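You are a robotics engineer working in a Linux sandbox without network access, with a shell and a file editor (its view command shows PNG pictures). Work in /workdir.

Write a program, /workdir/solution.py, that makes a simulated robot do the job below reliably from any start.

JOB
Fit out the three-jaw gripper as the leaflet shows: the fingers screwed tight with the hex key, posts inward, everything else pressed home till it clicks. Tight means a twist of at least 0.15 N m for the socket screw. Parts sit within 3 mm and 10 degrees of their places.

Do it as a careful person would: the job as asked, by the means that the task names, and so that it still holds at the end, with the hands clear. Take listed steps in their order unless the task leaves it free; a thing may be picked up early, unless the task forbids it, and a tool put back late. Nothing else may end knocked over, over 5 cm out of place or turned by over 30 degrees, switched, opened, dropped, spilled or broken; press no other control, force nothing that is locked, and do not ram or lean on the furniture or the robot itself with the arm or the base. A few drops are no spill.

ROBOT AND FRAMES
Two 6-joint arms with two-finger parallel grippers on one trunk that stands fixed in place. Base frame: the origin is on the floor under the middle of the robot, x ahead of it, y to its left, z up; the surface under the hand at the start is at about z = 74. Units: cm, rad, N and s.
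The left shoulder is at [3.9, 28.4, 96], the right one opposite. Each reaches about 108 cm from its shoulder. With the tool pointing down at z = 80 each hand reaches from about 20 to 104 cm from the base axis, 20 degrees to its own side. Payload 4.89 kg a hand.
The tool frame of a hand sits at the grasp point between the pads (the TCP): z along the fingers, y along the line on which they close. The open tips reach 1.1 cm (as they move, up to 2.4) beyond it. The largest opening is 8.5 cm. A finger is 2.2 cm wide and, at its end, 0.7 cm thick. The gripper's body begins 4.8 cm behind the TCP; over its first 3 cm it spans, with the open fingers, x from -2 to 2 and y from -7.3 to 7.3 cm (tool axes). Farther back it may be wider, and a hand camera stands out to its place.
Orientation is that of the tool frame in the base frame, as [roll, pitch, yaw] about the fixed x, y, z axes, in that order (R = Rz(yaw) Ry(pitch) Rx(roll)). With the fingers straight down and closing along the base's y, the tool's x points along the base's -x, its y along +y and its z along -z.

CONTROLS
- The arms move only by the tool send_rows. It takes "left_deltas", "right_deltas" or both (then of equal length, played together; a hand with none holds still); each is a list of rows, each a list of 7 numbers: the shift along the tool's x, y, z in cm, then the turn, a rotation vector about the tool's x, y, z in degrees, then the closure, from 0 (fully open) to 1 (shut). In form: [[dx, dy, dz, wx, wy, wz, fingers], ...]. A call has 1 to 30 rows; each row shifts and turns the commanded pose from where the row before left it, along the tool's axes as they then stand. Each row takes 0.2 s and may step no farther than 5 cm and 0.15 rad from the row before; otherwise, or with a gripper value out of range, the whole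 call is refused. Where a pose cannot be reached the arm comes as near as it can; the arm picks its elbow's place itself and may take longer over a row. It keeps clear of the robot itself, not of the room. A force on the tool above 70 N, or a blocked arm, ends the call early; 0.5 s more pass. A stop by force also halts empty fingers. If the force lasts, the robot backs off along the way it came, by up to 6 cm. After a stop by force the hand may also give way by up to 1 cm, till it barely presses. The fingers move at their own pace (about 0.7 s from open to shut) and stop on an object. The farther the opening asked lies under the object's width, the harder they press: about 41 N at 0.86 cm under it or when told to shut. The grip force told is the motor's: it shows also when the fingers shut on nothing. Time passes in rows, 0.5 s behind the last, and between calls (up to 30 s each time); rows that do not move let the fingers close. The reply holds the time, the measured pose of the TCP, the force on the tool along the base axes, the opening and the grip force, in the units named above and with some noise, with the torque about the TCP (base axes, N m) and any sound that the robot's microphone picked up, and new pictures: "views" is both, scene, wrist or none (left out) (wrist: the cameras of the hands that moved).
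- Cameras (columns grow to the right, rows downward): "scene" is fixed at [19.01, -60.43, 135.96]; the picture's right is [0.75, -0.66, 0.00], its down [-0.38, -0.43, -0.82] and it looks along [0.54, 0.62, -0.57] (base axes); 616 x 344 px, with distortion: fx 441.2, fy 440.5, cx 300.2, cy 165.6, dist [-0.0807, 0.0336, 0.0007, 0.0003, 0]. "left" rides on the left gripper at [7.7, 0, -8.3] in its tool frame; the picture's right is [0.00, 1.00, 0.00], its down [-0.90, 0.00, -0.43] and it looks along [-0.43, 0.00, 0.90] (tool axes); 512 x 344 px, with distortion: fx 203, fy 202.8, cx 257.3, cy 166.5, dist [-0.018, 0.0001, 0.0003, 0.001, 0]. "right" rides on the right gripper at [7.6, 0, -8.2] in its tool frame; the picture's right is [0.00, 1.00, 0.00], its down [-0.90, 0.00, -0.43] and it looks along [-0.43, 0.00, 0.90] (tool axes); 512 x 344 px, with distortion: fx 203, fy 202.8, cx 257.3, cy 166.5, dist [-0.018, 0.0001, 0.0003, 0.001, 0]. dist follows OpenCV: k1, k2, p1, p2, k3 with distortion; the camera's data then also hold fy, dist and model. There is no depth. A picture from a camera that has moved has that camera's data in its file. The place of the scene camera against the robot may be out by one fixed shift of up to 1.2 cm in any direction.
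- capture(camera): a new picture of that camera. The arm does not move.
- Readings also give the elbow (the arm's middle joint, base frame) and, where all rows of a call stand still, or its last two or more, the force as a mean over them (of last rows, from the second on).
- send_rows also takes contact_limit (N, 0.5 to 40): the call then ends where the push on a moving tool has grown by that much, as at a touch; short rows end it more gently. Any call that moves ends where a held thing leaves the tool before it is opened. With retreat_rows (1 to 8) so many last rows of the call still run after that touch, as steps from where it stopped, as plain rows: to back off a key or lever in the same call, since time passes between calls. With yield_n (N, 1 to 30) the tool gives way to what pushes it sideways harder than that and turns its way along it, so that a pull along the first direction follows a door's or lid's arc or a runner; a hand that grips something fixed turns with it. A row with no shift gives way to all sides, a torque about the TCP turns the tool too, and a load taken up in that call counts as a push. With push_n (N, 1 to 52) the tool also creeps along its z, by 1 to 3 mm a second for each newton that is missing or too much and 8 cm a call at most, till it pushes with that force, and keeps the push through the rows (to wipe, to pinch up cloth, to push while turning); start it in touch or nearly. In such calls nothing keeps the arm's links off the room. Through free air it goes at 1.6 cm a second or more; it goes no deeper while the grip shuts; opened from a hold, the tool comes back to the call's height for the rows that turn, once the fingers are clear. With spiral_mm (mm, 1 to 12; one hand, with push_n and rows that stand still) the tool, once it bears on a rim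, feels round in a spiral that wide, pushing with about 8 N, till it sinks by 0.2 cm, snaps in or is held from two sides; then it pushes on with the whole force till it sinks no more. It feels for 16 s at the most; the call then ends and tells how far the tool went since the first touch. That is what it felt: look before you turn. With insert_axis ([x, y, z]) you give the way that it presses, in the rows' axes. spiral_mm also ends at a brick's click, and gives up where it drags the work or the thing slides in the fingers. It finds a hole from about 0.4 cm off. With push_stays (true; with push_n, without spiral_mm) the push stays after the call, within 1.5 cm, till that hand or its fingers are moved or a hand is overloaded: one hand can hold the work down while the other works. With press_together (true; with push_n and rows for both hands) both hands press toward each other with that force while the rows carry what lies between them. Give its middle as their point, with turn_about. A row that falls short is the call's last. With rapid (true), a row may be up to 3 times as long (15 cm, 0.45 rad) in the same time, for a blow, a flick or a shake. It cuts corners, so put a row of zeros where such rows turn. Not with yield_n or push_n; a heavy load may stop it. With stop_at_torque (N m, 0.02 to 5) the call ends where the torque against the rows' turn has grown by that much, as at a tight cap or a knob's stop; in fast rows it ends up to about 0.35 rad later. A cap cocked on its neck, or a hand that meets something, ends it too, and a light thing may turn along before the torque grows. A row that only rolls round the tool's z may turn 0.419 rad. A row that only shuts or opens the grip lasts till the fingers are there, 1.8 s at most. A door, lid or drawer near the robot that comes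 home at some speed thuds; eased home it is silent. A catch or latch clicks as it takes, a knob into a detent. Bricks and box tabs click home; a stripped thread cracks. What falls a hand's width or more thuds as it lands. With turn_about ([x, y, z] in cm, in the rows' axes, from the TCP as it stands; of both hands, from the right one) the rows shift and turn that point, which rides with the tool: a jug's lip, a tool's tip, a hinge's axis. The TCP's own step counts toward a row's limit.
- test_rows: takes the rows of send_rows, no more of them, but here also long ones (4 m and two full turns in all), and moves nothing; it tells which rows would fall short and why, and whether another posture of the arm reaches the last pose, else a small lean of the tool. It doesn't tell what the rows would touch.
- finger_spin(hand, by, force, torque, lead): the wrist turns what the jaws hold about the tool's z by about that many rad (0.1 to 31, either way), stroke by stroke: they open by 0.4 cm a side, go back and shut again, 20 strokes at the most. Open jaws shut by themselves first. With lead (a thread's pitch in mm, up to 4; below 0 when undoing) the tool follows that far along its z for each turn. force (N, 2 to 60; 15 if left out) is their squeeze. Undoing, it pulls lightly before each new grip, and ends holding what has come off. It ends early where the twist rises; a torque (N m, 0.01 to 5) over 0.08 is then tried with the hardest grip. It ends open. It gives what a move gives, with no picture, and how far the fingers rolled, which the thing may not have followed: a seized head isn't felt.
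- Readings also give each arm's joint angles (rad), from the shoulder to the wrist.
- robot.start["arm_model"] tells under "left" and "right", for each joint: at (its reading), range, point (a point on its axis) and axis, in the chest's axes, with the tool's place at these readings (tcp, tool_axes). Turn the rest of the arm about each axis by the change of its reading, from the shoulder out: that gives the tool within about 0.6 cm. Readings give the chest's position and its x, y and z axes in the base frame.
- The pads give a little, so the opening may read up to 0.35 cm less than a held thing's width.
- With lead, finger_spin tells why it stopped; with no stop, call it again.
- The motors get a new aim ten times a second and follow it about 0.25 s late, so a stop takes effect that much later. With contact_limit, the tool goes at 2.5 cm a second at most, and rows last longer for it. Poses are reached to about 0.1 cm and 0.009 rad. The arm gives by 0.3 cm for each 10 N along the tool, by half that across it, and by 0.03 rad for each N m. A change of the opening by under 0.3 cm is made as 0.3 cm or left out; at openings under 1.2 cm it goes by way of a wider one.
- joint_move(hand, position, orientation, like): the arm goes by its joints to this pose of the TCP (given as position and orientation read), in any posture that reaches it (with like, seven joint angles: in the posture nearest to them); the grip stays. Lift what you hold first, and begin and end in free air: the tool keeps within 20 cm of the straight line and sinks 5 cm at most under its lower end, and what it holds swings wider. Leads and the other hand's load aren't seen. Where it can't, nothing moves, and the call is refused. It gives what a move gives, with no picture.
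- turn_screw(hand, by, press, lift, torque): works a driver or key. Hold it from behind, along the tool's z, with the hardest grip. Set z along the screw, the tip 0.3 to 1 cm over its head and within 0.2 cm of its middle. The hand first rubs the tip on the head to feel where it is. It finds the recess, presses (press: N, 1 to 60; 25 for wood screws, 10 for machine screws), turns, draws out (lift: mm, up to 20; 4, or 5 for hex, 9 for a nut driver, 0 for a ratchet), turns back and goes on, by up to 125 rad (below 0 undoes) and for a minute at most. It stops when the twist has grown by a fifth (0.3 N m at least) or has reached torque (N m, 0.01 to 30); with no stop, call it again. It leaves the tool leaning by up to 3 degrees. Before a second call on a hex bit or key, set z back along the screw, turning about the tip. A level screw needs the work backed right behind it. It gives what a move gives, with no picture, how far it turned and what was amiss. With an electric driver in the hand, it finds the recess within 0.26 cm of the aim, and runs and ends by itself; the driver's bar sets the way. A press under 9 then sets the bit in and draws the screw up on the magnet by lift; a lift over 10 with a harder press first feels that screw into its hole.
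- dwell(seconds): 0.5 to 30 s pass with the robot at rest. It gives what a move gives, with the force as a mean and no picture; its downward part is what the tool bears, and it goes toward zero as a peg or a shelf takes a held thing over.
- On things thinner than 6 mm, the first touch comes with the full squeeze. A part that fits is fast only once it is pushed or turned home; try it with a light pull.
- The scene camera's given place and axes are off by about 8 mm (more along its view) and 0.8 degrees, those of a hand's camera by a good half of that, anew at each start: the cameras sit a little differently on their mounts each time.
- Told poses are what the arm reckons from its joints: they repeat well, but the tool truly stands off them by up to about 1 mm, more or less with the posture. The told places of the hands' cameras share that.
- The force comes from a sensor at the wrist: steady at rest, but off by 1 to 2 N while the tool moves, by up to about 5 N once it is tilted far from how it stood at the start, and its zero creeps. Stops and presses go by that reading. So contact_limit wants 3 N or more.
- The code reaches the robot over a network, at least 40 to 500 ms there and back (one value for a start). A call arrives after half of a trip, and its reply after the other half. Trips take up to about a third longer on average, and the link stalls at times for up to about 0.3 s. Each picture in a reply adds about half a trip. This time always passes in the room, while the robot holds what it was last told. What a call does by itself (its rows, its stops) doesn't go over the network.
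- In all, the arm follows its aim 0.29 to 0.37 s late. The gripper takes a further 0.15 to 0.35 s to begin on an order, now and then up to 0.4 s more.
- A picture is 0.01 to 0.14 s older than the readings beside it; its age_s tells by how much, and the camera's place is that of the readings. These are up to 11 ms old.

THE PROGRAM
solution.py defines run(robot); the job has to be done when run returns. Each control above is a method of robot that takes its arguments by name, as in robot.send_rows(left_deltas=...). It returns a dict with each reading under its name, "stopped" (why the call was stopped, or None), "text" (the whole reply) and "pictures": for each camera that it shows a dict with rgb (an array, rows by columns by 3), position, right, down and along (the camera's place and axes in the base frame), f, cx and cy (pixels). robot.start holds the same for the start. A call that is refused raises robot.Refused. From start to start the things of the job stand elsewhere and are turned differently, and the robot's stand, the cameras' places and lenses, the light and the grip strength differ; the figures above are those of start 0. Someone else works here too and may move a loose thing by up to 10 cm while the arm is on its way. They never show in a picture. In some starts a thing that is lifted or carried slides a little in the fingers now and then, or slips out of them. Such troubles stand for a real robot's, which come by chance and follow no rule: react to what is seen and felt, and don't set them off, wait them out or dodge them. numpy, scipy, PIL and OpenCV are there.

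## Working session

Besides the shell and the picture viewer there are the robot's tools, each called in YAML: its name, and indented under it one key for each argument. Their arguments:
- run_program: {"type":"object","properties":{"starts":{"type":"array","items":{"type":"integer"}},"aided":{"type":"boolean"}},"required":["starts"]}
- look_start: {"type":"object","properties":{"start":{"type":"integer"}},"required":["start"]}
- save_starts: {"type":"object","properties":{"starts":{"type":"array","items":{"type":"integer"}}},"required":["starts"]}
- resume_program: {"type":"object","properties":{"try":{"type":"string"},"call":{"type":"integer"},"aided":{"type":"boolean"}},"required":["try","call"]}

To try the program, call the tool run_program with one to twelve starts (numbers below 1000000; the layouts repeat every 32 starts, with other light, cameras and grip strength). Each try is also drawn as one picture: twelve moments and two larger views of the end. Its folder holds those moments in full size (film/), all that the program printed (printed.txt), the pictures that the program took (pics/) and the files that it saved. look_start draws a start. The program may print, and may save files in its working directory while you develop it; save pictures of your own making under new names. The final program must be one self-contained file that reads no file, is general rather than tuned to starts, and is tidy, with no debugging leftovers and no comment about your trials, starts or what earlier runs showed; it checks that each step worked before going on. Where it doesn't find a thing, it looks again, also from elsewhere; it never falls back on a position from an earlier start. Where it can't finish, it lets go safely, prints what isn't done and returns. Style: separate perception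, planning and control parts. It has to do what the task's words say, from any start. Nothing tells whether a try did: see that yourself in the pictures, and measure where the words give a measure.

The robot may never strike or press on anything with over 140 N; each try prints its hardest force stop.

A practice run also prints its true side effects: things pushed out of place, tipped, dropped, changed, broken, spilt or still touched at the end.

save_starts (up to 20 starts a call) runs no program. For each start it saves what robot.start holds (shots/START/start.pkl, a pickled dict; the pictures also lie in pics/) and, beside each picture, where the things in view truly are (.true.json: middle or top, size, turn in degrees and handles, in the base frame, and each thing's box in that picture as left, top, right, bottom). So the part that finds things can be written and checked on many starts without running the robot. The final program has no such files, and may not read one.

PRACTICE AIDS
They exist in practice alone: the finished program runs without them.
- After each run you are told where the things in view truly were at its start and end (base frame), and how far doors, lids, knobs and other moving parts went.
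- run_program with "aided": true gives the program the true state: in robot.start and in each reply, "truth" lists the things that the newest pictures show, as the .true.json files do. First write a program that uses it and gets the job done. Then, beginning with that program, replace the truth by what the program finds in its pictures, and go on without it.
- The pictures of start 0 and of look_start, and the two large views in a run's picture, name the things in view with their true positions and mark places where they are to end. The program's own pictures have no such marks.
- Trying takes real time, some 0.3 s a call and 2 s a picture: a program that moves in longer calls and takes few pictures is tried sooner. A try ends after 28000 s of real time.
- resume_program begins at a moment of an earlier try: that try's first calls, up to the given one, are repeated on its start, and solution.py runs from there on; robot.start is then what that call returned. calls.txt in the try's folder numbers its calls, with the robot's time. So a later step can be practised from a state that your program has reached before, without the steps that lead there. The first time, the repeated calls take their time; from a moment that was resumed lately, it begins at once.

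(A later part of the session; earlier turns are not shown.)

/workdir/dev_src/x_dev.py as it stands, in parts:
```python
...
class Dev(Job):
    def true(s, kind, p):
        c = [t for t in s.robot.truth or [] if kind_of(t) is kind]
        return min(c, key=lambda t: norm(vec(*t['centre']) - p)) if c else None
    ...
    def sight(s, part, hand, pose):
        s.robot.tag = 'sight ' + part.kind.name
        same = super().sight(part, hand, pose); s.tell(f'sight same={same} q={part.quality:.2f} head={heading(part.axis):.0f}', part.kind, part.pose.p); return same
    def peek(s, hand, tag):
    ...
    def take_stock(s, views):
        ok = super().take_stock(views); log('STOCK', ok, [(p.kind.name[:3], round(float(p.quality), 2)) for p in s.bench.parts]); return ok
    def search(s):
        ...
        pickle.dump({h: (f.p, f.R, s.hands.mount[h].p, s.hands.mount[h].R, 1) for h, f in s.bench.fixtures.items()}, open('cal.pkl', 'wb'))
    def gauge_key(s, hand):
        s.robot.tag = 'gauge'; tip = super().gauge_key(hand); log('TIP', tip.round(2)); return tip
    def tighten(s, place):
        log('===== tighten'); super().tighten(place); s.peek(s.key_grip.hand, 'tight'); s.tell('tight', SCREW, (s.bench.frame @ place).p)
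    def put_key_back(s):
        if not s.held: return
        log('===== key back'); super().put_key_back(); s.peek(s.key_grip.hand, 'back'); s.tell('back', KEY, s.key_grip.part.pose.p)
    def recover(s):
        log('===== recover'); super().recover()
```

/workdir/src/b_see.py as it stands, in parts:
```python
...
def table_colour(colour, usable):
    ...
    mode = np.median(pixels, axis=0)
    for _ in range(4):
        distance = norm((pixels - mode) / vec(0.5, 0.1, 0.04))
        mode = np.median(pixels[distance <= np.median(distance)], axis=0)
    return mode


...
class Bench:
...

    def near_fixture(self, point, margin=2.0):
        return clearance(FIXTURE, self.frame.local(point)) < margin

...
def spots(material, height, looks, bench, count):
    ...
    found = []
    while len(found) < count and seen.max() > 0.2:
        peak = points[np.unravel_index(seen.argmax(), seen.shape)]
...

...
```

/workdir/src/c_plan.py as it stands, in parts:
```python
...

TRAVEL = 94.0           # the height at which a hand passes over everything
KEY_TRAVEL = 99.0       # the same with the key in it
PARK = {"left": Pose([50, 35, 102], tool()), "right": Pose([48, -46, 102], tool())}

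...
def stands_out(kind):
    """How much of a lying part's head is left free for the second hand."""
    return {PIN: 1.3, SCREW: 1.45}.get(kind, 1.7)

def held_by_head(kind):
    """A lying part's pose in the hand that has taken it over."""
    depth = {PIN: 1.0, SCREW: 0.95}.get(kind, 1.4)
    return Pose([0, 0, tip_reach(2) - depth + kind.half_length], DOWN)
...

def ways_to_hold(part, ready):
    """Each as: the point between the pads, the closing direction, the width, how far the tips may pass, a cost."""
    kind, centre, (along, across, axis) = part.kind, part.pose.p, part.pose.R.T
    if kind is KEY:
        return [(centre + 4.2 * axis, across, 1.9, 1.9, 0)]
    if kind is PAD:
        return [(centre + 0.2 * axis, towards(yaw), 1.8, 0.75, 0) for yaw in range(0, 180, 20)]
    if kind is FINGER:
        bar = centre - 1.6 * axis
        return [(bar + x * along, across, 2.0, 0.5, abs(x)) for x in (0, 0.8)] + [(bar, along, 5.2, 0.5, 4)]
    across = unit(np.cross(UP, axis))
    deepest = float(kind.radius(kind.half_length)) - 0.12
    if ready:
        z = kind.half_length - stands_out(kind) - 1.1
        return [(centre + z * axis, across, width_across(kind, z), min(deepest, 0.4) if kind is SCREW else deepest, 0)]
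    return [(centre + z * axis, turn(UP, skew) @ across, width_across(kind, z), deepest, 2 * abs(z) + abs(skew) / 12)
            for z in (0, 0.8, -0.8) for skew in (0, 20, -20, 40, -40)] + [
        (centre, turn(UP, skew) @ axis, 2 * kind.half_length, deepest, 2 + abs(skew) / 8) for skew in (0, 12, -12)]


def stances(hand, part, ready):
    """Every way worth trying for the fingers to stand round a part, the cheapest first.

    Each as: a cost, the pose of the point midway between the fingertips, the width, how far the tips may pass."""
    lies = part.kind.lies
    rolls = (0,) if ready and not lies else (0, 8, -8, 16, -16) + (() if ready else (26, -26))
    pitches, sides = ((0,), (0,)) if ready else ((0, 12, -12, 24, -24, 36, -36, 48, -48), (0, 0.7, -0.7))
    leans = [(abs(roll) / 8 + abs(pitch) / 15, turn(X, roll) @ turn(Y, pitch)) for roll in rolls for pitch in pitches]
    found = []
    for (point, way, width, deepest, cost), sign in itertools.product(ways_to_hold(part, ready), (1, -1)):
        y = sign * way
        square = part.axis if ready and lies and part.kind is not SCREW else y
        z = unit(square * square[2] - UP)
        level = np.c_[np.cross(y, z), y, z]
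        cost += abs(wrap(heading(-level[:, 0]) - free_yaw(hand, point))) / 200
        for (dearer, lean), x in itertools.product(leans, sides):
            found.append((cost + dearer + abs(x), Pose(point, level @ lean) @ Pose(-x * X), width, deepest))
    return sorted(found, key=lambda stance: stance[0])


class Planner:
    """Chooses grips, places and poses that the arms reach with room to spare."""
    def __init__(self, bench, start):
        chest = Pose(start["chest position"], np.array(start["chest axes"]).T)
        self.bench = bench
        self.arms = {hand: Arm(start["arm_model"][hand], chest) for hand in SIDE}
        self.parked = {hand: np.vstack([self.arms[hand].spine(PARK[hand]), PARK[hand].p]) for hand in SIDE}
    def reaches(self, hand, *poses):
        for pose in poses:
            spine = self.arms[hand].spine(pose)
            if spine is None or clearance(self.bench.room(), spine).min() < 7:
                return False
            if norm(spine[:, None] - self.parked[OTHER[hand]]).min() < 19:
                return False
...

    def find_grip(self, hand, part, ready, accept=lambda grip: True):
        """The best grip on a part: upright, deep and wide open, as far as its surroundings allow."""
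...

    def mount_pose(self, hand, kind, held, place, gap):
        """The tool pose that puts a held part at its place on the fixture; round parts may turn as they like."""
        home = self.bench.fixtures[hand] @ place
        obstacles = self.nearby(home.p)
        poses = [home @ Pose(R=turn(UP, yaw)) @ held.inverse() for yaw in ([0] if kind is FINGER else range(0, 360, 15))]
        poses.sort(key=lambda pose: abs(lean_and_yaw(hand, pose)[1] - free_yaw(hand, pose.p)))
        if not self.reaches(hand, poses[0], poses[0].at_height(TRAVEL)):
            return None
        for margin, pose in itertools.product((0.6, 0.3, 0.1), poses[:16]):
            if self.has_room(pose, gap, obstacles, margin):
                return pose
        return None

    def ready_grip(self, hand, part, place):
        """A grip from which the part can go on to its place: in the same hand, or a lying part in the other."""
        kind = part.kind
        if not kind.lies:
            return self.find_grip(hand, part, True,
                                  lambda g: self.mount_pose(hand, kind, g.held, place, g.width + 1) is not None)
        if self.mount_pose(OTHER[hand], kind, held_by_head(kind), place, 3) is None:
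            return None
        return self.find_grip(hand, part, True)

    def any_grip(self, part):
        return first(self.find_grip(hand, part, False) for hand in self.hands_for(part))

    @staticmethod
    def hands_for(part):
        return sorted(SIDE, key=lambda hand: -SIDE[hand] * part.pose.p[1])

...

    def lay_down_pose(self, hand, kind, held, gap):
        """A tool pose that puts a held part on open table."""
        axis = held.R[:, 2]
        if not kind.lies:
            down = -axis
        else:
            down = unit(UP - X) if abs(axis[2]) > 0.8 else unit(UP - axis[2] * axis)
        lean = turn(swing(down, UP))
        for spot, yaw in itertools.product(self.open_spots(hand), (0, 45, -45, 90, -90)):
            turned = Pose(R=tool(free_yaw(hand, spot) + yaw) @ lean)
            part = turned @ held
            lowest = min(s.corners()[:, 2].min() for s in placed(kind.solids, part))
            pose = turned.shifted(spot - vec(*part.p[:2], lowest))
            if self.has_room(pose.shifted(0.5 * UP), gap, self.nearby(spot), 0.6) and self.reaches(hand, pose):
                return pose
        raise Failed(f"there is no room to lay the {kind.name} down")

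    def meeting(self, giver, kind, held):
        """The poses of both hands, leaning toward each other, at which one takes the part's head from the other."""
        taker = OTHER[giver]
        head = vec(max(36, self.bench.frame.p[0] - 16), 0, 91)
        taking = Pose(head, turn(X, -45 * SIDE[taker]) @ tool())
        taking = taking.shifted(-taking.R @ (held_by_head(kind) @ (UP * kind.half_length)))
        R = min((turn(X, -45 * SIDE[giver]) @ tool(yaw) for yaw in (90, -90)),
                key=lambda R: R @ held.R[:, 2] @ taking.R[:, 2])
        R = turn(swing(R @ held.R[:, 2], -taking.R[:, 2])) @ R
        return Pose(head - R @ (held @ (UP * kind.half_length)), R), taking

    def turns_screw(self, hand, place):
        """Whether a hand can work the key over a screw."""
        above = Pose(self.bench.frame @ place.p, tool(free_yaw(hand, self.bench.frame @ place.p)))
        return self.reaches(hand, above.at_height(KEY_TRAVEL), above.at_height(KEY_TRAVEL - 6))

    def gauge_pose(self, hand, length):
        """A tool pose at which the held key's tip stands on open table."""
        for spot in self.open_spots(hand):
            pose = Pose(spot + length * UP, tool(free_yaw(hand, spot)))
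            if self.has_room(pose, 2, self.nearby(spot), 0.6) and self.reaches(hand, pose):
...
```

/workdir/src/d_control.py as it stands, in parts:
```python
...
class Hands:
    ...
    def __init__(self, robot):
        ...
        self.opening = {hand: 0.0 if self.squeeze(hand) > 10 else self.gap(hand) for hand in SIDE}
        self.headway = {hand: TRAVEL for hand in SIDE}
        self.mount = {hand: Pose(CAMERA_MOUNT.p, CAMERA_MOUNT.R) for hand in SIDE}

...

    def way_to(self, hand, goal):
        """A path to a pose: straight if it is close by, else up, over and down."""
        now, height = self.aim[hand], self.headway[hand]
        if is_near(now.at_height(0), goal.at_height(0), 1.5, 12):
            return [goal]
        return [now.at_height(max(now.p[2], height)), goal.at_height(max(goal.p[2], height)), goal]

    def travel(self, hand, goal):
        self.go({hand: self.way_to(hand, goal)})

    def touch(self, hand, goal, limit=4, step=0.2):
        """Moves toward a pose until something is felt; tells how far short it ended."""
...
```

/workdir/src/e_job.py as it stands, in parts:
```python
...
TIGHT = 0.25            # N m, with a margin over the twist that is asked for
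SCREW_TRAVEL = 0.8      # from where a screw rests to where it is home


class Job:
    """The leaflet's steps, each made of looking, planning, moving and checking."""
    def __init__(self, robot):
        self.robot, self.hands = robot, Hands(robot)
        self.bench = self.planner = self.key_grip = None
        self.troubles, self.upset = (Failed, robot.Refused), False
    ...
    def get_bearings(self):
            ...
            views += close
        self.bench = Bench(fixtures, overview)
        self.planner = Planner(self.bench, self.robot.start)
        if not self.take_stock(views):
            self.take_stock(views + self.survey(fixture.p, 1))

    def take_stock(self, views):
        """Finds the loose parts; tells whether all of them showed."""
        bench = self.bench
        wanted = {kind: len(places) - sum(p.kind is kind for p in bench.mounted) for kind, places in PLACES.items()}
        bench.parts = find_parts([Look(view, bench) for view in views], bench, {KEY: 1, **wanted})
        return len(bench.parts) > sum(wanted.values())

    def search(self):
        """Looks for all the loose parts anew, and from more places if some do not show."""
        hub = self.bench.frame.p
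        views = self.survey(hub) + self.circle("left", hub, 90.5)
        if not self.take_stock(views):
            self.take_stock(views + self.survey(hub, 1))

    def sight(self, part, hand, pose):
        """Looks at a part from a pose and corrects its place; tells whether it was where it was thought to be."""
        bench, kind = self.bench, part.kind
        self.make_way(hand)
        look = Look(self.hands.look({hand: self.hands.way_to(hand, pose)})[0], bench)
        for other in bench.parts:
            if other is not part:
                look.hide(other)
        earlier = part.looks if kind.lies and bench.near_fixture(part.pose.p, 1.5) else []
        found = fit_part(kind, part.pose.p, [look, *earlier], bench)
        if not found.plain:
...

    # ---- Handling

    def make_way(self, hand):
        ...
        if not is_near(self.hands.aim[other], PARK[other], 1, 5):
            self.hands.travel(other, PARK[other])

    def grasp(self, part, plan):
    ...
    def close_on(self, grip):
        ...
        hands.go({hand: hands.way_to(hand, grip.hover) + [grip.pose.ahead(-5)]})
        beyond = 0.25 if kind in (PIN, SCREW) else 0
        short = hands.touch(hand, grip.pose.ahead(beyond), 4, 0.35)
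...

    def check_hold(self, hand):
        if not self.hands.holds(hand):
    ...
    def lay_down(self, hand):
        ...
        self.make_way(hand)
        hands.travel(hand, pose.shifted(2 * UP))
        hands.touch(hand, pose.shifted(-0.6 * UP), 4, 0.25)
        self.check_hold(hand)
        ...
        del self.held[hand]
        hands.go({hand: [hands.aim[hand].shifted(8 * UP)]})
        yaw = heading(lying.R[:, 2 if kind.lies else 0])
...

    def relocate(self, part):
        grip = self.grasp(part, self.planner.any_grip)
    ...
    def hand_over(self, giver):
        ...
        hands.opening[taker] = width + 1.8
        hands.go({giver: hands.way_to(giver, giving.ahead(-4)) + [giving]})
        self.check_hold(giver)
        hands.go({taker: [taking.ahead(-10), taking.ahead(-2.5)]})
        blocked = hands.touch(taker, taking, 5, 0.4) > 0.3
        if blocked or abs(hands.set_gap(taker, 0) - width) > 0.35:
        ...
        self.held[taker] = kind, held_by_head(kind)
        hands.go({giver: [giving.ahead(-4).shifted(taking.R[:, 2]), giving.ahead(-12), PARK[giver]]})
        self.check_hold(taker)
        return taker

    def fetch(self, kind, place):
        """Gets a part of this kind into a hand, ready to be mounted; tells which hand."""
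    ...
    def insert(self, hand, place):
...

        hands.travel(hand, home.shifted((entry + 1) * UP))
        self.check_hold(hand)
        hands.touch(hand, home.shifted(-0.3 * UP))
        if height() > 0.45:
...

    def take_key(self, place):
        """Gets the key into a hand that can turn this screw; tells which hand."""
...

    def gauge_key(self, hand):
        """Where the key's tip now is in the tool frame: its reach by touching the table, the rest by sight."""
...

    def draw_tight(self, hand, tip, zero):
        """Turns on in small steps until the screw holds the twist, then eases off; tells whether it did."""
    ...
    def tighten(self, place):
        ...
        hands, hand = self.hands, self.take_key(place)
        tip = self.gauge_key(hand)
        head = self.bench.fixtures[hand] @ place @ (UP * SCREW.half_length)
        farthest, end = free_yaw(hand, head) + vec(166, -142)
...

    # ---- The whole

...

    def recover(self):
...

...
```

View /workdir/v/a.png

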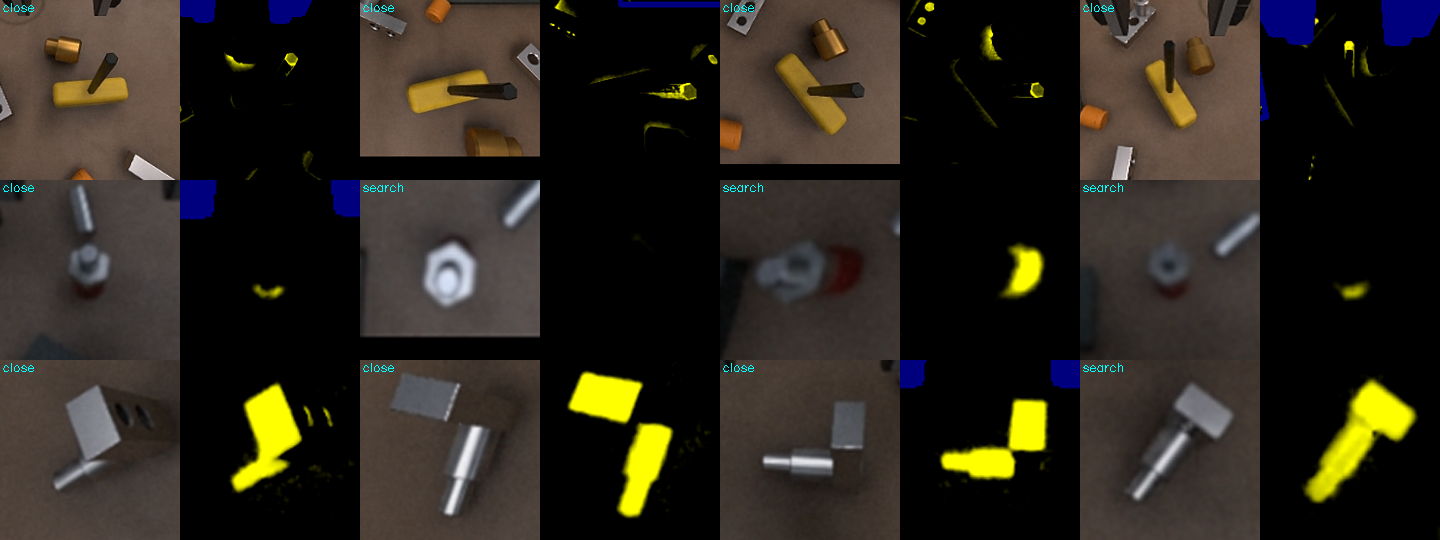

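```bash
cd /workdir && export OMP_NUM_THREADS=1 OPENBLAS_NUM_THREADS=1 && python3 - <<'EOF'
def sub(s,a,b,n=1):
    assert s.count(a)>=1,a
    assert n!=1 or s.count(a)==1,('many',a)
    return s.replace(a,b)
p='src/b_see.py'; s=open(p).read()
s=sub(s,'seen.max() > 0.2:','seen.max() > 0.06:')
open(p,'w').write(s)

p='src/c_plan.py'; s=open(p).read()
s=sub(s,'''TRAVEL = 94.0           # the height at which a hand passes over everything
KEY_TRAVEL = 99.0       # the same with the key in it
''','''TRAVEL = 94.0           # the height at which an empty hand passes over everything
KEY_TRAVEL = 99.0       # the same with the key in it
''')
s=sub(s,'''{PIN: 1.3, SCREW: 1.45}.get(kind, 1.7)''','''{PIN: 1.3, SCREW: 1.45, LOOSE_KEY: 3.2}.get(kind, 1.7)''')
s=sub(s,'''{PIN: 1.0, SCREW: 0.95}.get(kind, 1.4)''','''{PIN: 1.0, SCREW: 0.95, LOOSE_KEY: 2.7}.get(kind, 1.4)''')
a=s.index('def ways_to_hold'); b=s.index('class Planner')
s=s[:a]+'''def ways_to_hold(part, ready):
    """Each as: the point between the pads, the closing direction, the width, how far the tips may pass, a cost."""
    kind, centre, (along, across, axis) = part.kind, part.pose.p, part.pose.R.T
    if kind is KEY:
        return [(centre + 4.2 * axis, across, 1.9, 1.9, 0)]
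    if kind is FINGER:
        bar = centre - 1.6 * axis
        if part.usable:
            return [(bar + x * along, across, 2.0, 0.5, abs(x)) for x in (0, 0.8)] + [(bar, along, 5.2, 0.5, 4)]
        ways = ((bar, along, 5.2), (bar + along, across, 2.0), (bar + along, axis, 1.15))
        return [(point, way, width, 0.8, 0) for point, way, width in ways if abs(way[2]) < 0.5]
    if abs(axis[2]) > 0.9:
        return [(centre + 0.2 * UP, towards(yaw), width_across(kind, 0), 0.75, 0) for yaw in range(0, 180, 20)]
    across = unit(np.cross(UP, axis))
    deepest = float(kind.radius(kind.half_length)) - 0.12
    if ready:
        z = kind.half_length - stands_out(kind) - 1.1
        return [(centre + z * axis, across, width_across(kind, z), min(deepest, 0.4) if kind is SCREW else deepest, 0)]
    return [(centre + z * axis, turn(UP, skew) @ across, width_across(kind, z), deepest, 2 * abs(z) + abs(skew) / 12)
            for z in (0, 0.8, -0.8) for skew in (0, 20, -20, 40, -40)] + [
        (centre, turn(UP, skew) @ axis, 2 * kind.half_length, deepest, 2 + abs(skew) / 8)
        for skew in (0, 12, -12) if kind.is_round]


LAY_ANGLES = np.array(list(itertools.product(range(-60, 33, 4), range(-32, 33, 4))))
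LAY_LEANS = np.array([tool(0, pitch, roll) for pitch, roll in LAY_ANGLES])


def lean_to_lay(kind, held_turn):
    """The tool's lean that brings a held part nearest to its posture of use, and how far off that leaves it."""
    off = kind.tipped(LAY_LEANS[:, 2] @ held_turn)
    best = np.argmin(off + 0.2 * np.abs(LAY_ANGLES).sum(1))
    return LAY_LEANS[best], off[best]


def stances(hand, part, ready):
    """Every way worth trying for the fingers to stand round a part, the cheapest first.

    Each as: a cost, the pose of the point midway between the fingertips, the width, how far the tips may pass."""
    kind = part.kind
    rolls = (0,) if ready and not kind.lies else (0, 8, -8, 16, -16) + (() if ready else (26, -26))
    pitches, sides = ((0,), (0,)) if ready else ((0, 12, -12, 24, -24, 36, -36, 48, -48), (0, 0.7, -0.7))
    leans = [(abs(roll) / 8 + abs(pitch) / 15, turn(X, roll) @ turn(Y, pitch)) for roll in rolls for pitch in pitches]
    bearable = 15 + max(0, kind.tipped(part.pose.R[2]) - 90)
    found = []
    for (point, way, width, deepest, cost), sign in itertools.product(ways_to_hold(part, ready), (1, -1)):
        y = sign * way
        square = part.axis if ready and kind.lies and kind is not SCREW else y
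        z = unit(square * square[2] - UP)
        level = np.c_[np.cross(y, z), y, z]
        cost += abs(wrap(heading(-level[:, 0]) - free_yaw(hand, point))) / 200
        for dearer, lean in leans:
            pose = Pose(point, level @ lean)
            if not part.usable:
                dearer += max(0, lean_to_lay(kind, pose.R.T @ part.pose.R)[1] - bearable) / 5
            found += [(cost + dearer + abs(x), pose @ Pose(-x * X), width, deepest) for x in sides]
    return sorted(found, key=lambda stance: stance[0])


class Terrain:
    """How high things stand over the table, with a margin above and around them."""
    CORNER, CELL, SIZE = vec(0, -90), 0.5, 360

    def __init__(self, solids):
        skin = np.vstack([solid.skin(max(0.7, solid.half.max() / 30)) for solid in solids])
        tops = np.full((self.SIZE, self.SIZE), TABLE + 1.2)
        np.maximum.at(tops, self.cells(skin), skin[:, 2])
        self.tops = ndimage.maximum_filter(tops, 7) + 1.5

    def cells(self, points):
        return tuple(np.clip((points[:, :2] - self.CORNER) / self.CELL, 0, self.SIZE - 1).astype(int).T)

    def lack(self, points):
        """How far these points would have to rise to be clear of it."""
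        return (self.tops[self.cells(points)] - points[:, 2]).max()


def load_points(gap, kind=None, held=None):
    """Points on the hand and on what it holds, in the tool frame."""
    load = [solid.skin(0.7) for solid in placed(kind.solids, held)] if kind else []
    return np.vstack([*hand_points(round(gap, 1)), *load])


'''+s[b:]
s=sub(s,'''        self.bench = bench
        self.arms''','''        self.bench, self.failed = bench, []
        self.arms''')
s=sub(s,'''        for pose in poses:
            spine = self.arms[hand].spine(pose)
            if spine is None or clearance(self.bench.room(), spine).min() < 7:
''','''        tall = [*self.bench.room(), rod(7, 0, 12.6).placed(self.bench.frame), *self.bench.key.solids]
        for pose in poses:
            spine = self.arms[hand].spine(pose)
            if spine is None or clearance(tall, spine).min() < 7:
''')
a=s.index('    def find_grip'); b=s.index('    def mount_pose')
s=s[:a]+'''    def has_failed(self, grip):
        return any(norm(grip.pose.p - pose.p) < 0.7 and abs(grip.pose.R[:, 1] @ pose.R[:, 1]) > 0.98
                   for pose in self.failed)

    def find_grip(self, hand, part, ready, accept=lambda grip: True):
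        """The best grip on a part: upright, deep and wide open, as far as its surroundings allow."""
        if ready and not part.usable or not 22 < norm(part.pose.p[:2] - self.arms[hand].points[0, :2]) < 95:
            return None
        obstacles = self.nearby(part.pose.p, part)
        body = np.vstack([s.skin(0.5) for s in placed(part.kind.solids, part.pose)])
        best, least = None, np.inf
        for cost, tips, width, deepest in stances(hand, part, ready):
            if cost >= least:
                break
            local = tips.local(body)
            between = local[np.abs(local[:, 0]) < 1.15, 1]
            tips, span = tips @ Pose(Y * (between.max() + between.min()) / 2), np.ptp(between)
            depths = [*zip(np.linspace(deepest, min(deepest, 0.3), 3), (0, 1, 2))] + ([] if ready else [(0.12, 6)])
            grips = [(shallow + (1.6 / spare) ** 2 - 1, spare / 5,
                      Grip(hand, part, tips.ahead(depth - tip_reach(width)), width, min(span + spare, FULL_GAP), ready))
                     for depth, shallow in depths for spare in (1.6, 1.0, 0.6)]
            _, margin, easiest = grips[-1]
            if not (self.has_room(easiest.pose, easiest.opening, obstacles, margin) and accept(easiest)
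                    and self.reaches(hand, easiest.pose, easiest.hover.at_height(TRAVEL))):
                continue
            for dearer, margin, grip in sorted(grips, key=lambda choice: choice[0]):
                way_out = [grip.pose.ahead(-2), grip.pose.ahead(-5), grip.hover, grip.hover.shifted(4 * UP)]
                if (cost + dearer < least and not self.has_failed(grip)
                        and self.has_room(grip.pose, width, obstacles, 0)
                        and all(self.has_room(pose, grip.opening, obstacles, margin) for pose in [grip.pose, *way_out])
                        and all(clearance(obstacles, body + pose.p - grip.pose.p).min() > 0 for pose in way_out)):
                    best, least = grip, cost + dearer
        return best

    def lift_off(self, grip):
        """The nearest pose back along a grip at which the hand and its part are clear of everything."""
        terrain = Terrain(self.bench.obstacles())
        points = load_points(grip.width, LOOSE_KEY if grip.part.kind is KEY else grip.part.kind, grip.held)
        poses = [grip.pose.ahead(-distance) for distance in np.arange(3, 8.0)]
        return first(pose for pose in poses if terrain.lack(pose @ points) <= 0) or grip.hover

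    def low_way(self, hand, start, goal, points):
        """A path that carries a load close over the table and what stands on it, so that a fall does little harm."""
        terrain, poses, heights = Terrain(self.bench.obstacles()), [start, *poses_between(hand, start, goal, 3)], []
        for pose in poses:
            spine = self.arms[hand].spine(pose)
            arm = [] if spine is None else (spine[:, None] + ring(4.5, -5, 6))
            heights.append(pose.p[2] + terrain.lack(np.vstack([pose @ points, *arm])))
        heights = np.minimum(ndimage.maximum_filter1d(heights, 3), KEY_TRAVEL)
        heights[[0, -1]] = np.maximum(heights[[0, -1]], [start.p[2], goal.p[2]])
        path = [pose.at_height(z) for pose, z in zip(poses, ndimage.grey_closing(heights, 5))]
        return [path[0], *path, path[-1], path[-1], goal]

'''+s[b:]
a=s.index('    def mount_pose'); b=s.index('    def any_grip')
s=s[:a]+'''    def mount_pose(self, hand, kind, held, place, gap):
        """The tool pose that puts a held part at its place on the fixture; round parts may turn as they like."""
        home = self.bench.fixtures[hand] @ place
        obstacles = self.nearby(home.p)
        poses = [home @ Pose(R=turn(UP, yaw)) @ held.inverse() for yaw in range(0, 360, 15 if kind.is_round else 360)]
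        poses.sort(key=lambda pose: abs(lean_and_yaw(hand, pose)[1] - free_yaw(hand, pose.p)))
        if not self.reaches(hand, poses[0], poses[0].at_height(TRAVEL)):
            return None
        for margin, pose in itertools.product((0.6, 0.3, 0.1), poses[:16]):
            if self.has_room(pose, gap, obstacles, margin):
                return pose
        return None

    def holder_pose(self, hand, held):
        """The tool pose that stands the held key in its holder, turned as it was if the arm can."""
        poses = [self.bench.key.pose @ Pose(R=turn(UP, yaw)) @ held.inverse() for yaw in (0, 180)]
        return first(pose for pose in poses if self.reaches(hand, pose, pose.at_height(TRAVEL)))

    def ready_grip(self, hand, part, place):
        """A grip from which the part can go on to its place: in the same hand, or a lying part in the other."""
        kind = part.kind
        if not kind.lies:
            return self.find_grip(hand, part, True,
                                  lambda g: self.mount_pose(hand, kind, g.held, place, g.width + 1) is not None)
        taker, held = OTHER[hand], held_by_head(kind)
        goal = self.holder_pose(taker, held) if kind is LOOSE_KEY else self.mount_pose(taker, kind, held, place, 3)
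        return goal and self.find_grip(hand, part, True)

'''+s[b:]
a=s.index('    def lay_down_pose'); b=s.index('    def turns_screw')
s=s[:a]+'''    def lay_down_pose(self, hand, kind, held, gap):
        """A tool pose that puts a held part on open table, as near to its posture of use as may be."""
        lean, _ = lean_to_lay(kind, held.R)
        for spot, yaw in itertools.product(self.open_spots(hand), (0, 45, 90, -45, 135, -90)):
            turned = Pose(R=turn(UP, free_yaw(hand, spot) + yaw * SIDE[hand]) @ lean)
            points = turned @ load_points(gap, kind, held)
            pose = turned.shifted(spot - vec(*(turned @ held.p)[:2], points[:, 2].min()))
            obstacles, way_out = self.nearby(spot), [pose.shifted(0.5 * UP), pose.ahead(-6)]
            if (clearance(obstacles, points + pose.p + UP).min() > 0.8 and self.reaches(hand, *way_out)
                    and all(self.has_room(step, gap, obstacles, 0.6) for step in way_out)):
                return pose
        raise Failed(f"there is no room to lay the {kind.name} down")

    def meeting(self, giver, kind, held):
        """The poses of both hands, leaning toward each other, at which one takes the part's head from the other.

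        They meet as low as there is room for, and well inside the table's edge."""
        taker, head, bench = OTHER[giver], kind.half_length * UP, self.bench
        taking = Pose(R=turn(X, -45 * SIDE[taker]) @ tool())
        R = min((turn(X, -45 * SIDE[giver]) @ tool(yaw) for yaw in (90, -90)),
                key=lambda R: R @ held.R[:, 2] @ taking.R[:, 2])
        giving = Pose(R=turn(swing(R @ held.R[:, 2], -taking.R[:, 2])) @ R)
        giving, taking = (pose.shifted(-(pose @ own @ head)) for pose, own in
                          ((giving, held), (taking, held_by_head(kind))))
        points = np.vstack([giving @ load_points(3.5, kind, held),
                            *(pose.ahead(-back) @ load_points(3.5) for pose in (giving, taking) for back in (0, 5, 10))])
        terrain = Terrain(bench.obstacles())
        spots = grid(np.maximum(bench.frame.p[0] + np.arange(-18, -10, 1.5), 35), np.arange(-12, 12.1, 2))
        spots[:, 2] = [terrain.lack(points + spot) for spot in spots]
        inside = bench.frame.local(spots)[:, 0] - bench.front
        for spot in spots[np.argsort(spots[:, 2] + 0.1 * np.abs(spots[:, 1]) - 0.4 * inside)]:
            poses = giving.shifted(spot), taking.shifted(spot)
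            if all(self.reaches(hand, pose, pose.ahead(-10)) for hand, pose in zip((giver, taker), poses)):
                return poses
        raise Failed(f"there is no room to hand the {kind.name} over")

'''+s[b:]
open(p,'w').write(s)
EOF
cat >> /dev/null
```

```text
(no output)
```

```bash
cd /workdir && export OMP_NUM_THREADS=1 OPENBLAS_NUM_THREADS=1 && python3 - <<'EOF'
def sub(s,a,b,n=1):
    assert s.count(a)>=1,a
    assert n!=1 or s.count(a)==1,('many',a)
    return s.replace(a,b)
def between(s,a,b,new):
    i=s.index(a); j=s.index(b,i); return s[:i]+new+s[j:]
p='src/c_plan.py'; s=open(p).read()
s=between(s,'        tall = [*self.bench.room()','            if norm(spine[:, None]','''        tall = [rod(7, 0, 12.6).placed(self.bench.frame), *self.bench.key.solids]
        for pose in poses:
            spine = self.arms[hand].spine(pose)
            if spine is None or clearance(self.bench.room(), spine).min() < 7 or clearance(tall, spine[:-3]).min() < 6:
                return False
''')
open(p,'w').write(s)

p='src/d_control.py'; s=open(p).read()
s=sub(s,'''        self.headway = {hand: TRAVEL for hand in SIDE}
''','')
s=between(s,'    def way_to','    def travel','''    def way_to(self, hand, goal):
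        """An empty hand's path to a pose: straight if it is close by, else up, over and down."""
        now = self.aim[hand]
        if is_near(now.at_height(0), goal.at_height(0), 1.5, 12):
            return [goal]
        return [now.at_height(max(now.p[2], TRAVEL)), goal.at_height(max(goal.p[2], TRAVEL)), goal]

''')
s=between(s,'    def travel','    def touch','')
open(p,'w').write(s)

p='src/e_job.py'; s=open(p).read()
s=sub(s,'''SCREW_TRAVEL = 0.8      # from where a screw rests to where it is home
''','''SCREW_TRAVEL = 0.8      # from where a screw rests to where it is home
RECESS = 0.6            # how far the key goes into a screw's head
KEY_REACH = (held_by_head(LOOSE_KEY) @ KEY_TIP)[2]
''')
s=sub(s,'self.bench = self.planner = self.key_grip = None','self.bench = self.planner = None')
s=between(s,'        self.bench = Bench(fixtures, overview)','    def search','''        self.bench = Bench(fixtures, overview)
        if not self.take_stock(views):
            self.take_stock(views + self.survey(fixture.p, 1))
        if self.bench.key is None:
            raise Failed("the key is not to be seen")
        self.planner = Planner(self.bench, self.robot.start)

    def take_stock(self, views):
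        """Finds the loose parts; tells whether all of them showed beyond doubt."""
        bench, looks = self.bench, [Look(view, self.bench) for view in views]
        bench.parts = find_parts(looks, bench, {KEY: 1, LOOSE_KEY: int(bench.disturbed)})
        if bench.loose(KEY):
            bench.key = bench.loose(KEY)[0]
        elif bench.key:
            self.find_holder(looks)
        wanted = {kind: len(places) - sum(p.kind is kind for p in bench.mounted) for kind, places in PLACES.items()}
        bench.parts += find_parts(looks, bench, wanted)
        return sum(part.quality > 0.2 for part in bench.parts) > sum(wanted.values())

    def find_holder(self, looks):
        """Follows the key's empty holder if it has been moved."""
        place = self.bench.key.pose
        holder = first(find_parts(looks, self.bench, {HOLDER: 1}))
        if holder and 0.6 < norm((holder.pose.p - place.p)[:2]) < 12:
            place.p[:2] = holder.pose.p[:2]

''')
s=between(s,'        found = fit_part(kind, part.pose.p, [look','    # ---- Handling','''        found = fit_part(kind, part.pose.p, 0, [look, *earlier], bench)
        if not found.plain:
            found = first(find_parts([look], bench, {kind: 1}))
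        if found is None:
            bench.parts.remove(part)
            raise Failed(f"the {kind.name} is not where it was seen")
        way = X if kind is KEY else UP
        if kind in (KEY, PIN, PAD) and (found.pose.R @ way) @ (part.pose.R @ way) < 0:
            found.reverse()
        if kind is PAD and bench.disturbed:
            find_bore(found)
        same = is_near(found.pose, part.pose, 0.6, 20)
        part.pose, part.quality, part.posture, part.looks = found.pose, found.quality, found.posture, found.looks
        return same

''')
s=sub(s,'''            self.hands.travel(other, PARK[other])
''','''            self.hands.go({other: self.hands.way_to(other, PARK[other])})

    def low_way(self, hand, goal):
        points = load_points(self.hands.gap(hand), *self.held[hand])
        return self.planner.low_way(hand, self.hands.aim[hand], goal, points)

    def carry(self, hand, goal):
        self.hands.go({hand: self.low_way(hand, goal)})
        self.check_hold(hand)
''')
s=between(s,'        beyond = 0.25 if kind','    def check_hold','''        beyond = 0.35 if kind in (PIN, SCREW) else 0
        short = hands.touch(hand, grip.pose.ahead(beyond), 4, 0.35)
        if short > beyond + 0.3:
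            self.give_up_grip(grip, f"something is in the way of the {kind.name}")
        if short:
            hands.back_off(hand, 0.08)
        gap = hands.set_gap(hand, 0)
        if not (abs(gap - grip.width) < 0.45 if grip.ready else gap > 0.4):
            self.give_up_grip(grip, f"the fingers did not close on the {kind.name}")
        self.bench.parts.remove(grip.part)
        self.held[hand] = LOOSE_KEY if kind is KEY else kind, grip.held
        hands.go({hand: [self.planner.lift_off(grip, load_points(gap, *self.held[hand]))]}, step=2)
        self.check_hold(hand)

    def give_up_grip(self, grip, reason):
        self.hands.set_gap(grip.hand, grip.opening)
        self.hands.go({grip.hand: [grip.hover]})
        if grip.part.kind is not KEY:
            self.planner.failed.append(grip.pose)
        raise Failed(reason)

''')
s=sub(s,'''        hands.travel(hand, pose.shifted(2 * UP))
''','''        self.carry(hand, pose.shifted(2 * UP))
''')
s=between(s,'        hands.go({hand: [hands.aim[hand].shifted(8 * UP)]})','    def relocate','''        hands.back_off(hand, 6)
        posture = kind.postures[int(kind.tipped(lying.R[2]) > 60)]
        yaw = heading(lying.R[:, 2 if posture[0] else 0])
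        self.bench.parts.append(Part(kind, resting(kind, posture, self.bench, *lying.p[:2], yaw), 1.0, posture))

''')
s=sub(s,'''        hands.go({giver: hands.way_to(giver, giving.ahead(-4)) + [giving]})
        self.check_hold(giver)
        hands.go({taker: [taking.ahead(-10), taking.ahead(-2.5)]})
''','''        self.carry(giver, giving)
        hands.go({taker: hands.way_to(taker, taking.ahead(-10)) + [taking.ahead(-10), taking.ahead(-3)]})
''')
s=sub(s,'''        hands.go({giver: [giving.ahead(-4).shifted(taking.R[:, 2]), giving.ahead(-12), PARK[giver]]})
''','''        back = giving.ahead(-10)
        hands.go({giver: [giving.ahead(-4).shifted(taking.R[:, 2]), back, back.at_height(TRAVEL), PARK[giver]]})
''')
s=sub(s,'def fetch(self, kind, place):','def fetch(self, kind, place=None):')
s=sub(s,'''        for _ in range(4):
            parts = sorted((p for p in self.bench.parts if p.kind is kind), key=lambda p: -p.quality)
''','''        for _ in range(7):
            parts = self.bench.loose(kind)
''')
s=sub(s,'''        hands.travel(hand, home.shifted((entry + 1) * UP))
        self.check_hold(hand)
''','''        self.carry(hand, home.shifted((entry + 1) * UP))
''')
s=between(s,'    def take_key','    def draw_tight','''    def key_hand(self):
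        """The hand that holds the key, if any; a key that lies about is picked up."""
        if self.bench.loose(LOOSE_KEY):
            self.gauge_key(self.fetch(LOOSE_KEY))
        return first(self.held)

    def take_key(self, place):
        """Gets the key into a hand that can turn this screw; tells which hand."""
        hand = self.key_hand()
        if hand and self.planner.turns_screw(hand, place):
            return hand
        self.put_key_back()
        grip = self.grasp(self.bench.key, lambda key: self.planner.key_grip(key, place))
        if grip is None:
            raise Failed("the key cannot be taken")
        self.gauge_key(grip.hand)
        return grip.hand

    def gauge_key(self, hand):
        """Finds where the held key's tip is: its reach by touching the table, the rest by sight."""
        hands, held = self.hands, self.held[hand][1]
        tip = held @ KEY_TIP
        pose = self.planner.gauge_pose(hand, tip[2])
        view = hands.look({hand: self.low_way(hand, pose.shifted(3 * UP))})[0]
        self.check_hold(hand)
        if not hands.touch(hand, pose.shifted(-2 * UP), 4, 0.17):
            raise Failed("the key does not reach the table")
        tip[2] = hands.pose(hand).p[2] - TABLE + 0.05
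        seen = find_key_tip(view, tip[2])
        tip = (tip if seen is None else seen) - self.push_key_in(hand, tip[2] - KEY_REACH) * UP
        self.held[hand] = LOOSE_KEY, held.shifted(tip - held @ KEY_TIP)
        hands.back_off(hand, 3)

    def push_key_in(self, hand, slid):
        """Presses a key that has slid out back into the fingers, with its tip on something; tells how far it went."""
        if slid < 0.25:
            return 0.0
        hands, give = self.hands, 0.6
        before = hands.pose(hand).p[2]
        hands.touch(hand, hands.aim[hand].ahead(slid + give), 35)
        went = before - hands.pose(hand).p[2]
        hands.back_off(hand, give)
        return went

''')
s=between(s,'        tip = self.gauge_key(hand)\n        head','    # ---- The whole','''        tip = self.held[hand][1] @ KEY_TIP
        head = self.bench.fixtures[hand] @ place @ (UP * SCREW.half_length)
        farthest, end = free_yaw(hand, head) + vec(166, -142)
        yaw, heights = farthest, [-RECESS]

        def over(lift):
            return Pose(head + lift * UP, tool(yaw)) @ Pose(-tip)

        self.carry(hand, over(1.2))
        zero = hands.twist(hand)
        for stroke in range(24):
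            hands.touch(hand, over(min(heights) - 0.7), 4, 0.17)
            if stroke and stroke % 3 == 0 and min(heights[-3:]) > min(heights[:-3]) - 0.12:
                hands.push(hand, 7, spiral_mm=3)
                head[:2] = (hands.pose(hand) @ tip)[:2]
            stopped = hands.roll(hand, yaw - end, tip, push_n=4, stop_at_torque=0.1)
            self.check_hold(hand)
            height = (hands.pose(hand) @ tip - head)[2]
            if stopped and self.draw_tight(hand, tip, zero):
                hands.back_off(hand, 3)
                if min(height, *heights) > -SCREW_TRAVEL:
                    raise Failed("the screw binds before it is home")
                return
            heights.append(height - self.push_key_in(hand, height - min(heights)))
            hands.back_off(hand, 1.2)
            lean, yaw = lean_and_yaw(hand, hands.aim[hand])
            yaw = farthest - (farthest - yaw - 5) % 60
            hands.go({hand: [Pose(hands.aim[hand].p, turn(lean) @ tool(yaw)), over(heights[-1] + 1)]})
            self.check_hold(hand)
        raise Failed("the screw does not get tight")

    def stand_key(self, hand):
        """Stands the held key in its holder, which is looked for first."""
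        hands, bench, held = self.hands, self.bench, self.held[hand][1]
        home = self.planner.holder_pose(hand, held)
        if home is None:
            raise Failed("the key's holder is out of reach")
        before = bench.key.pose.p.copy()
        self.find_holder([Look(hands.look({hand: self.low_way(hand, home @ Pose([-7, 0, -6.5]))})[0], bench)])
        home = home.shifted(bench.key.pose.p - before)

        def is_in():
            return hands.pose(hand).p[2] - home.p[2] < 2.2

        self.carry(hand, home.shifted(5.5 * UP))
        hands.touch(hand, home.shifted(-0.2 * UP), 7, 0.25)
        if not is_in():
            hands.push(hand, 8, spiral_mm=6)
        self.check_hold(hand)
        if not is_in():
            raise Failed("the key did not go into its holder")
        hands.set_gap(hand, 3.5)
        del self.held[hand]
        bench.parts.append(bench.key)
        hands.back_off(hand, 8)
        self.sight(bench.key, hand, hands.aim[hand])

    def put_key_back(self):
        if hand := self.key_hand():
            self.stand_key(hand)
        if not self.bench.loose(KEY):
            raise Failed("the key is not to be seen")

''')
s=between(s,'        for hand, (kind, _) in list','    def let_go','''        for hand, (kind, held) in list(self.held.items()):
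            if not hands.holds(hand):
                del self.held[hand]
            elif kind is LOOSE_KEY and held.R[2, 2] < -0.9:
                self.gauge_key(hand)
                self.stand_key(hand)
            else:
                self.lay_down(hand)

    def attempt(self, step, *arguments, tries=12):
        """Does a step; after a failure it tidies up, looks everything over and tries again."""
        for _ in range(tries):
            try:
                if self.upset:
                    self.recover()
                    if self.planner:
                        self.bench.disturbed = True
                        self.search()
                    self.upset = False
                step(*arguments)
                return True
            except self.troubles as trouble:
                print(f"Trouble: {trouble}")
                self.upset = True
        return False

''')
open(p,'w').write(s)

p='src/c_plan.py'; s=open(p).read()
s=sub(s,'''    def lift_off(self, grip):''','''    def lift_off(self, grip, points):''')
s=sub(s,'''        points = load_points(grip.width, LOOSE_KEY if grip.part.kind is KEY else grip.part.kind, grip.held)
''','')
open(p,'w').write(s)

p='src/b_see.py'; s=open(p).read()
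s=sub(s,'''    def near_fixture(self''','''    def loose(self, kind):
        """The loose parts of a kind, the plainest first."""
        return sorted((part for part in self.parts if part.kind is kind), key=lambda part: -part.quality)

    def near_fixture(self''')
open(p,'w').write(s)

p='dev_src/x_dev.py'; s=open(p).read()
s=sub(s,"""c = [t for t in s.robot.truth or [] if kind_of(t) is kind]""","""c = [t for t in s.robot.truth or [] if kind_of(t) is (KEY if kind is LOOSE_KEY else kind)]""")
s=sub(s,"q={part.quality:.2f} head","q={part.quality:.2f} {part.posture} head")
s=between(s,'    def gauge_key','    def recover','''    def gauge_key(s, hand):
        s.robot.tag = 'gauge'; super().gauge_key(hand); log('TIP', (s.held[hand][1] @ KEY_TIP).round(2).tolist())
    def push_key_in(s, hand, slid):
        went = super().push_key_in(hand, slid)
        if went: log('PUSHED IN', round(slid, 2), round(went, 2))
        return went
    def tighten(s, place):
        log('===== tighten'); super().tighten(place); s.peek(first(s.held), 'tight'); s.tell('tight', SCREW, (s.bench.frame @ place).p)
    def stand_key(s, hand):
        log('===== key back'); s.robot.tag = 'holder'; super().stand_key(hand)
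    def lay_down(s, hand):
        kind, held = s.held[hand]; log('LAY', kind.name, 'off', round(float(lean_to_lay(kind, held.R)[1]))); super().lay_down(hand)
    def close_on(s, grip):
        log('GRIP', grip.hand, grip.part.kind.name, grip.part.posture, 'ready', grip.ready, 'held', grip.held.p.round(2), 'w', round(grip.width, 2), round(grip.opening, 2)); super().close_on(grip)
''')
s=sub(s,"[(p.kind.name[:3], round(float(p.quality), 2)) for p in s.bench.parts]); return ok","""' '.join(f"{p.kind.name[:3]}{p.quality * 100:.0f}{'' if p.usable else p.posture}" for p in s.bench.parts)); return ok""")
open(p,'w').write(s)
EOF
python3 build.py dev_src/x_rec.py dev_src/x_dev.py dev_src/x_all.py && python3 lint.py x; grep -n "travel(\|headway\|key_grip" src/*.py
```

```text
undefined __builtins__ in run
unused globals ['run']
unused methods []
long [1289, 1970, 1984, 1985, 1986, 1992, 2004, 2007, 2011, 2014, 2018, 2024, 2032, 2036, 2038, 2045]
src/c_plan.py:398:    def key_grip(self, key, place):
src/e_job.py:330:        grip = self.grasp(self.bench.key, lambda key: self.planner.key_grip(key, place))
```

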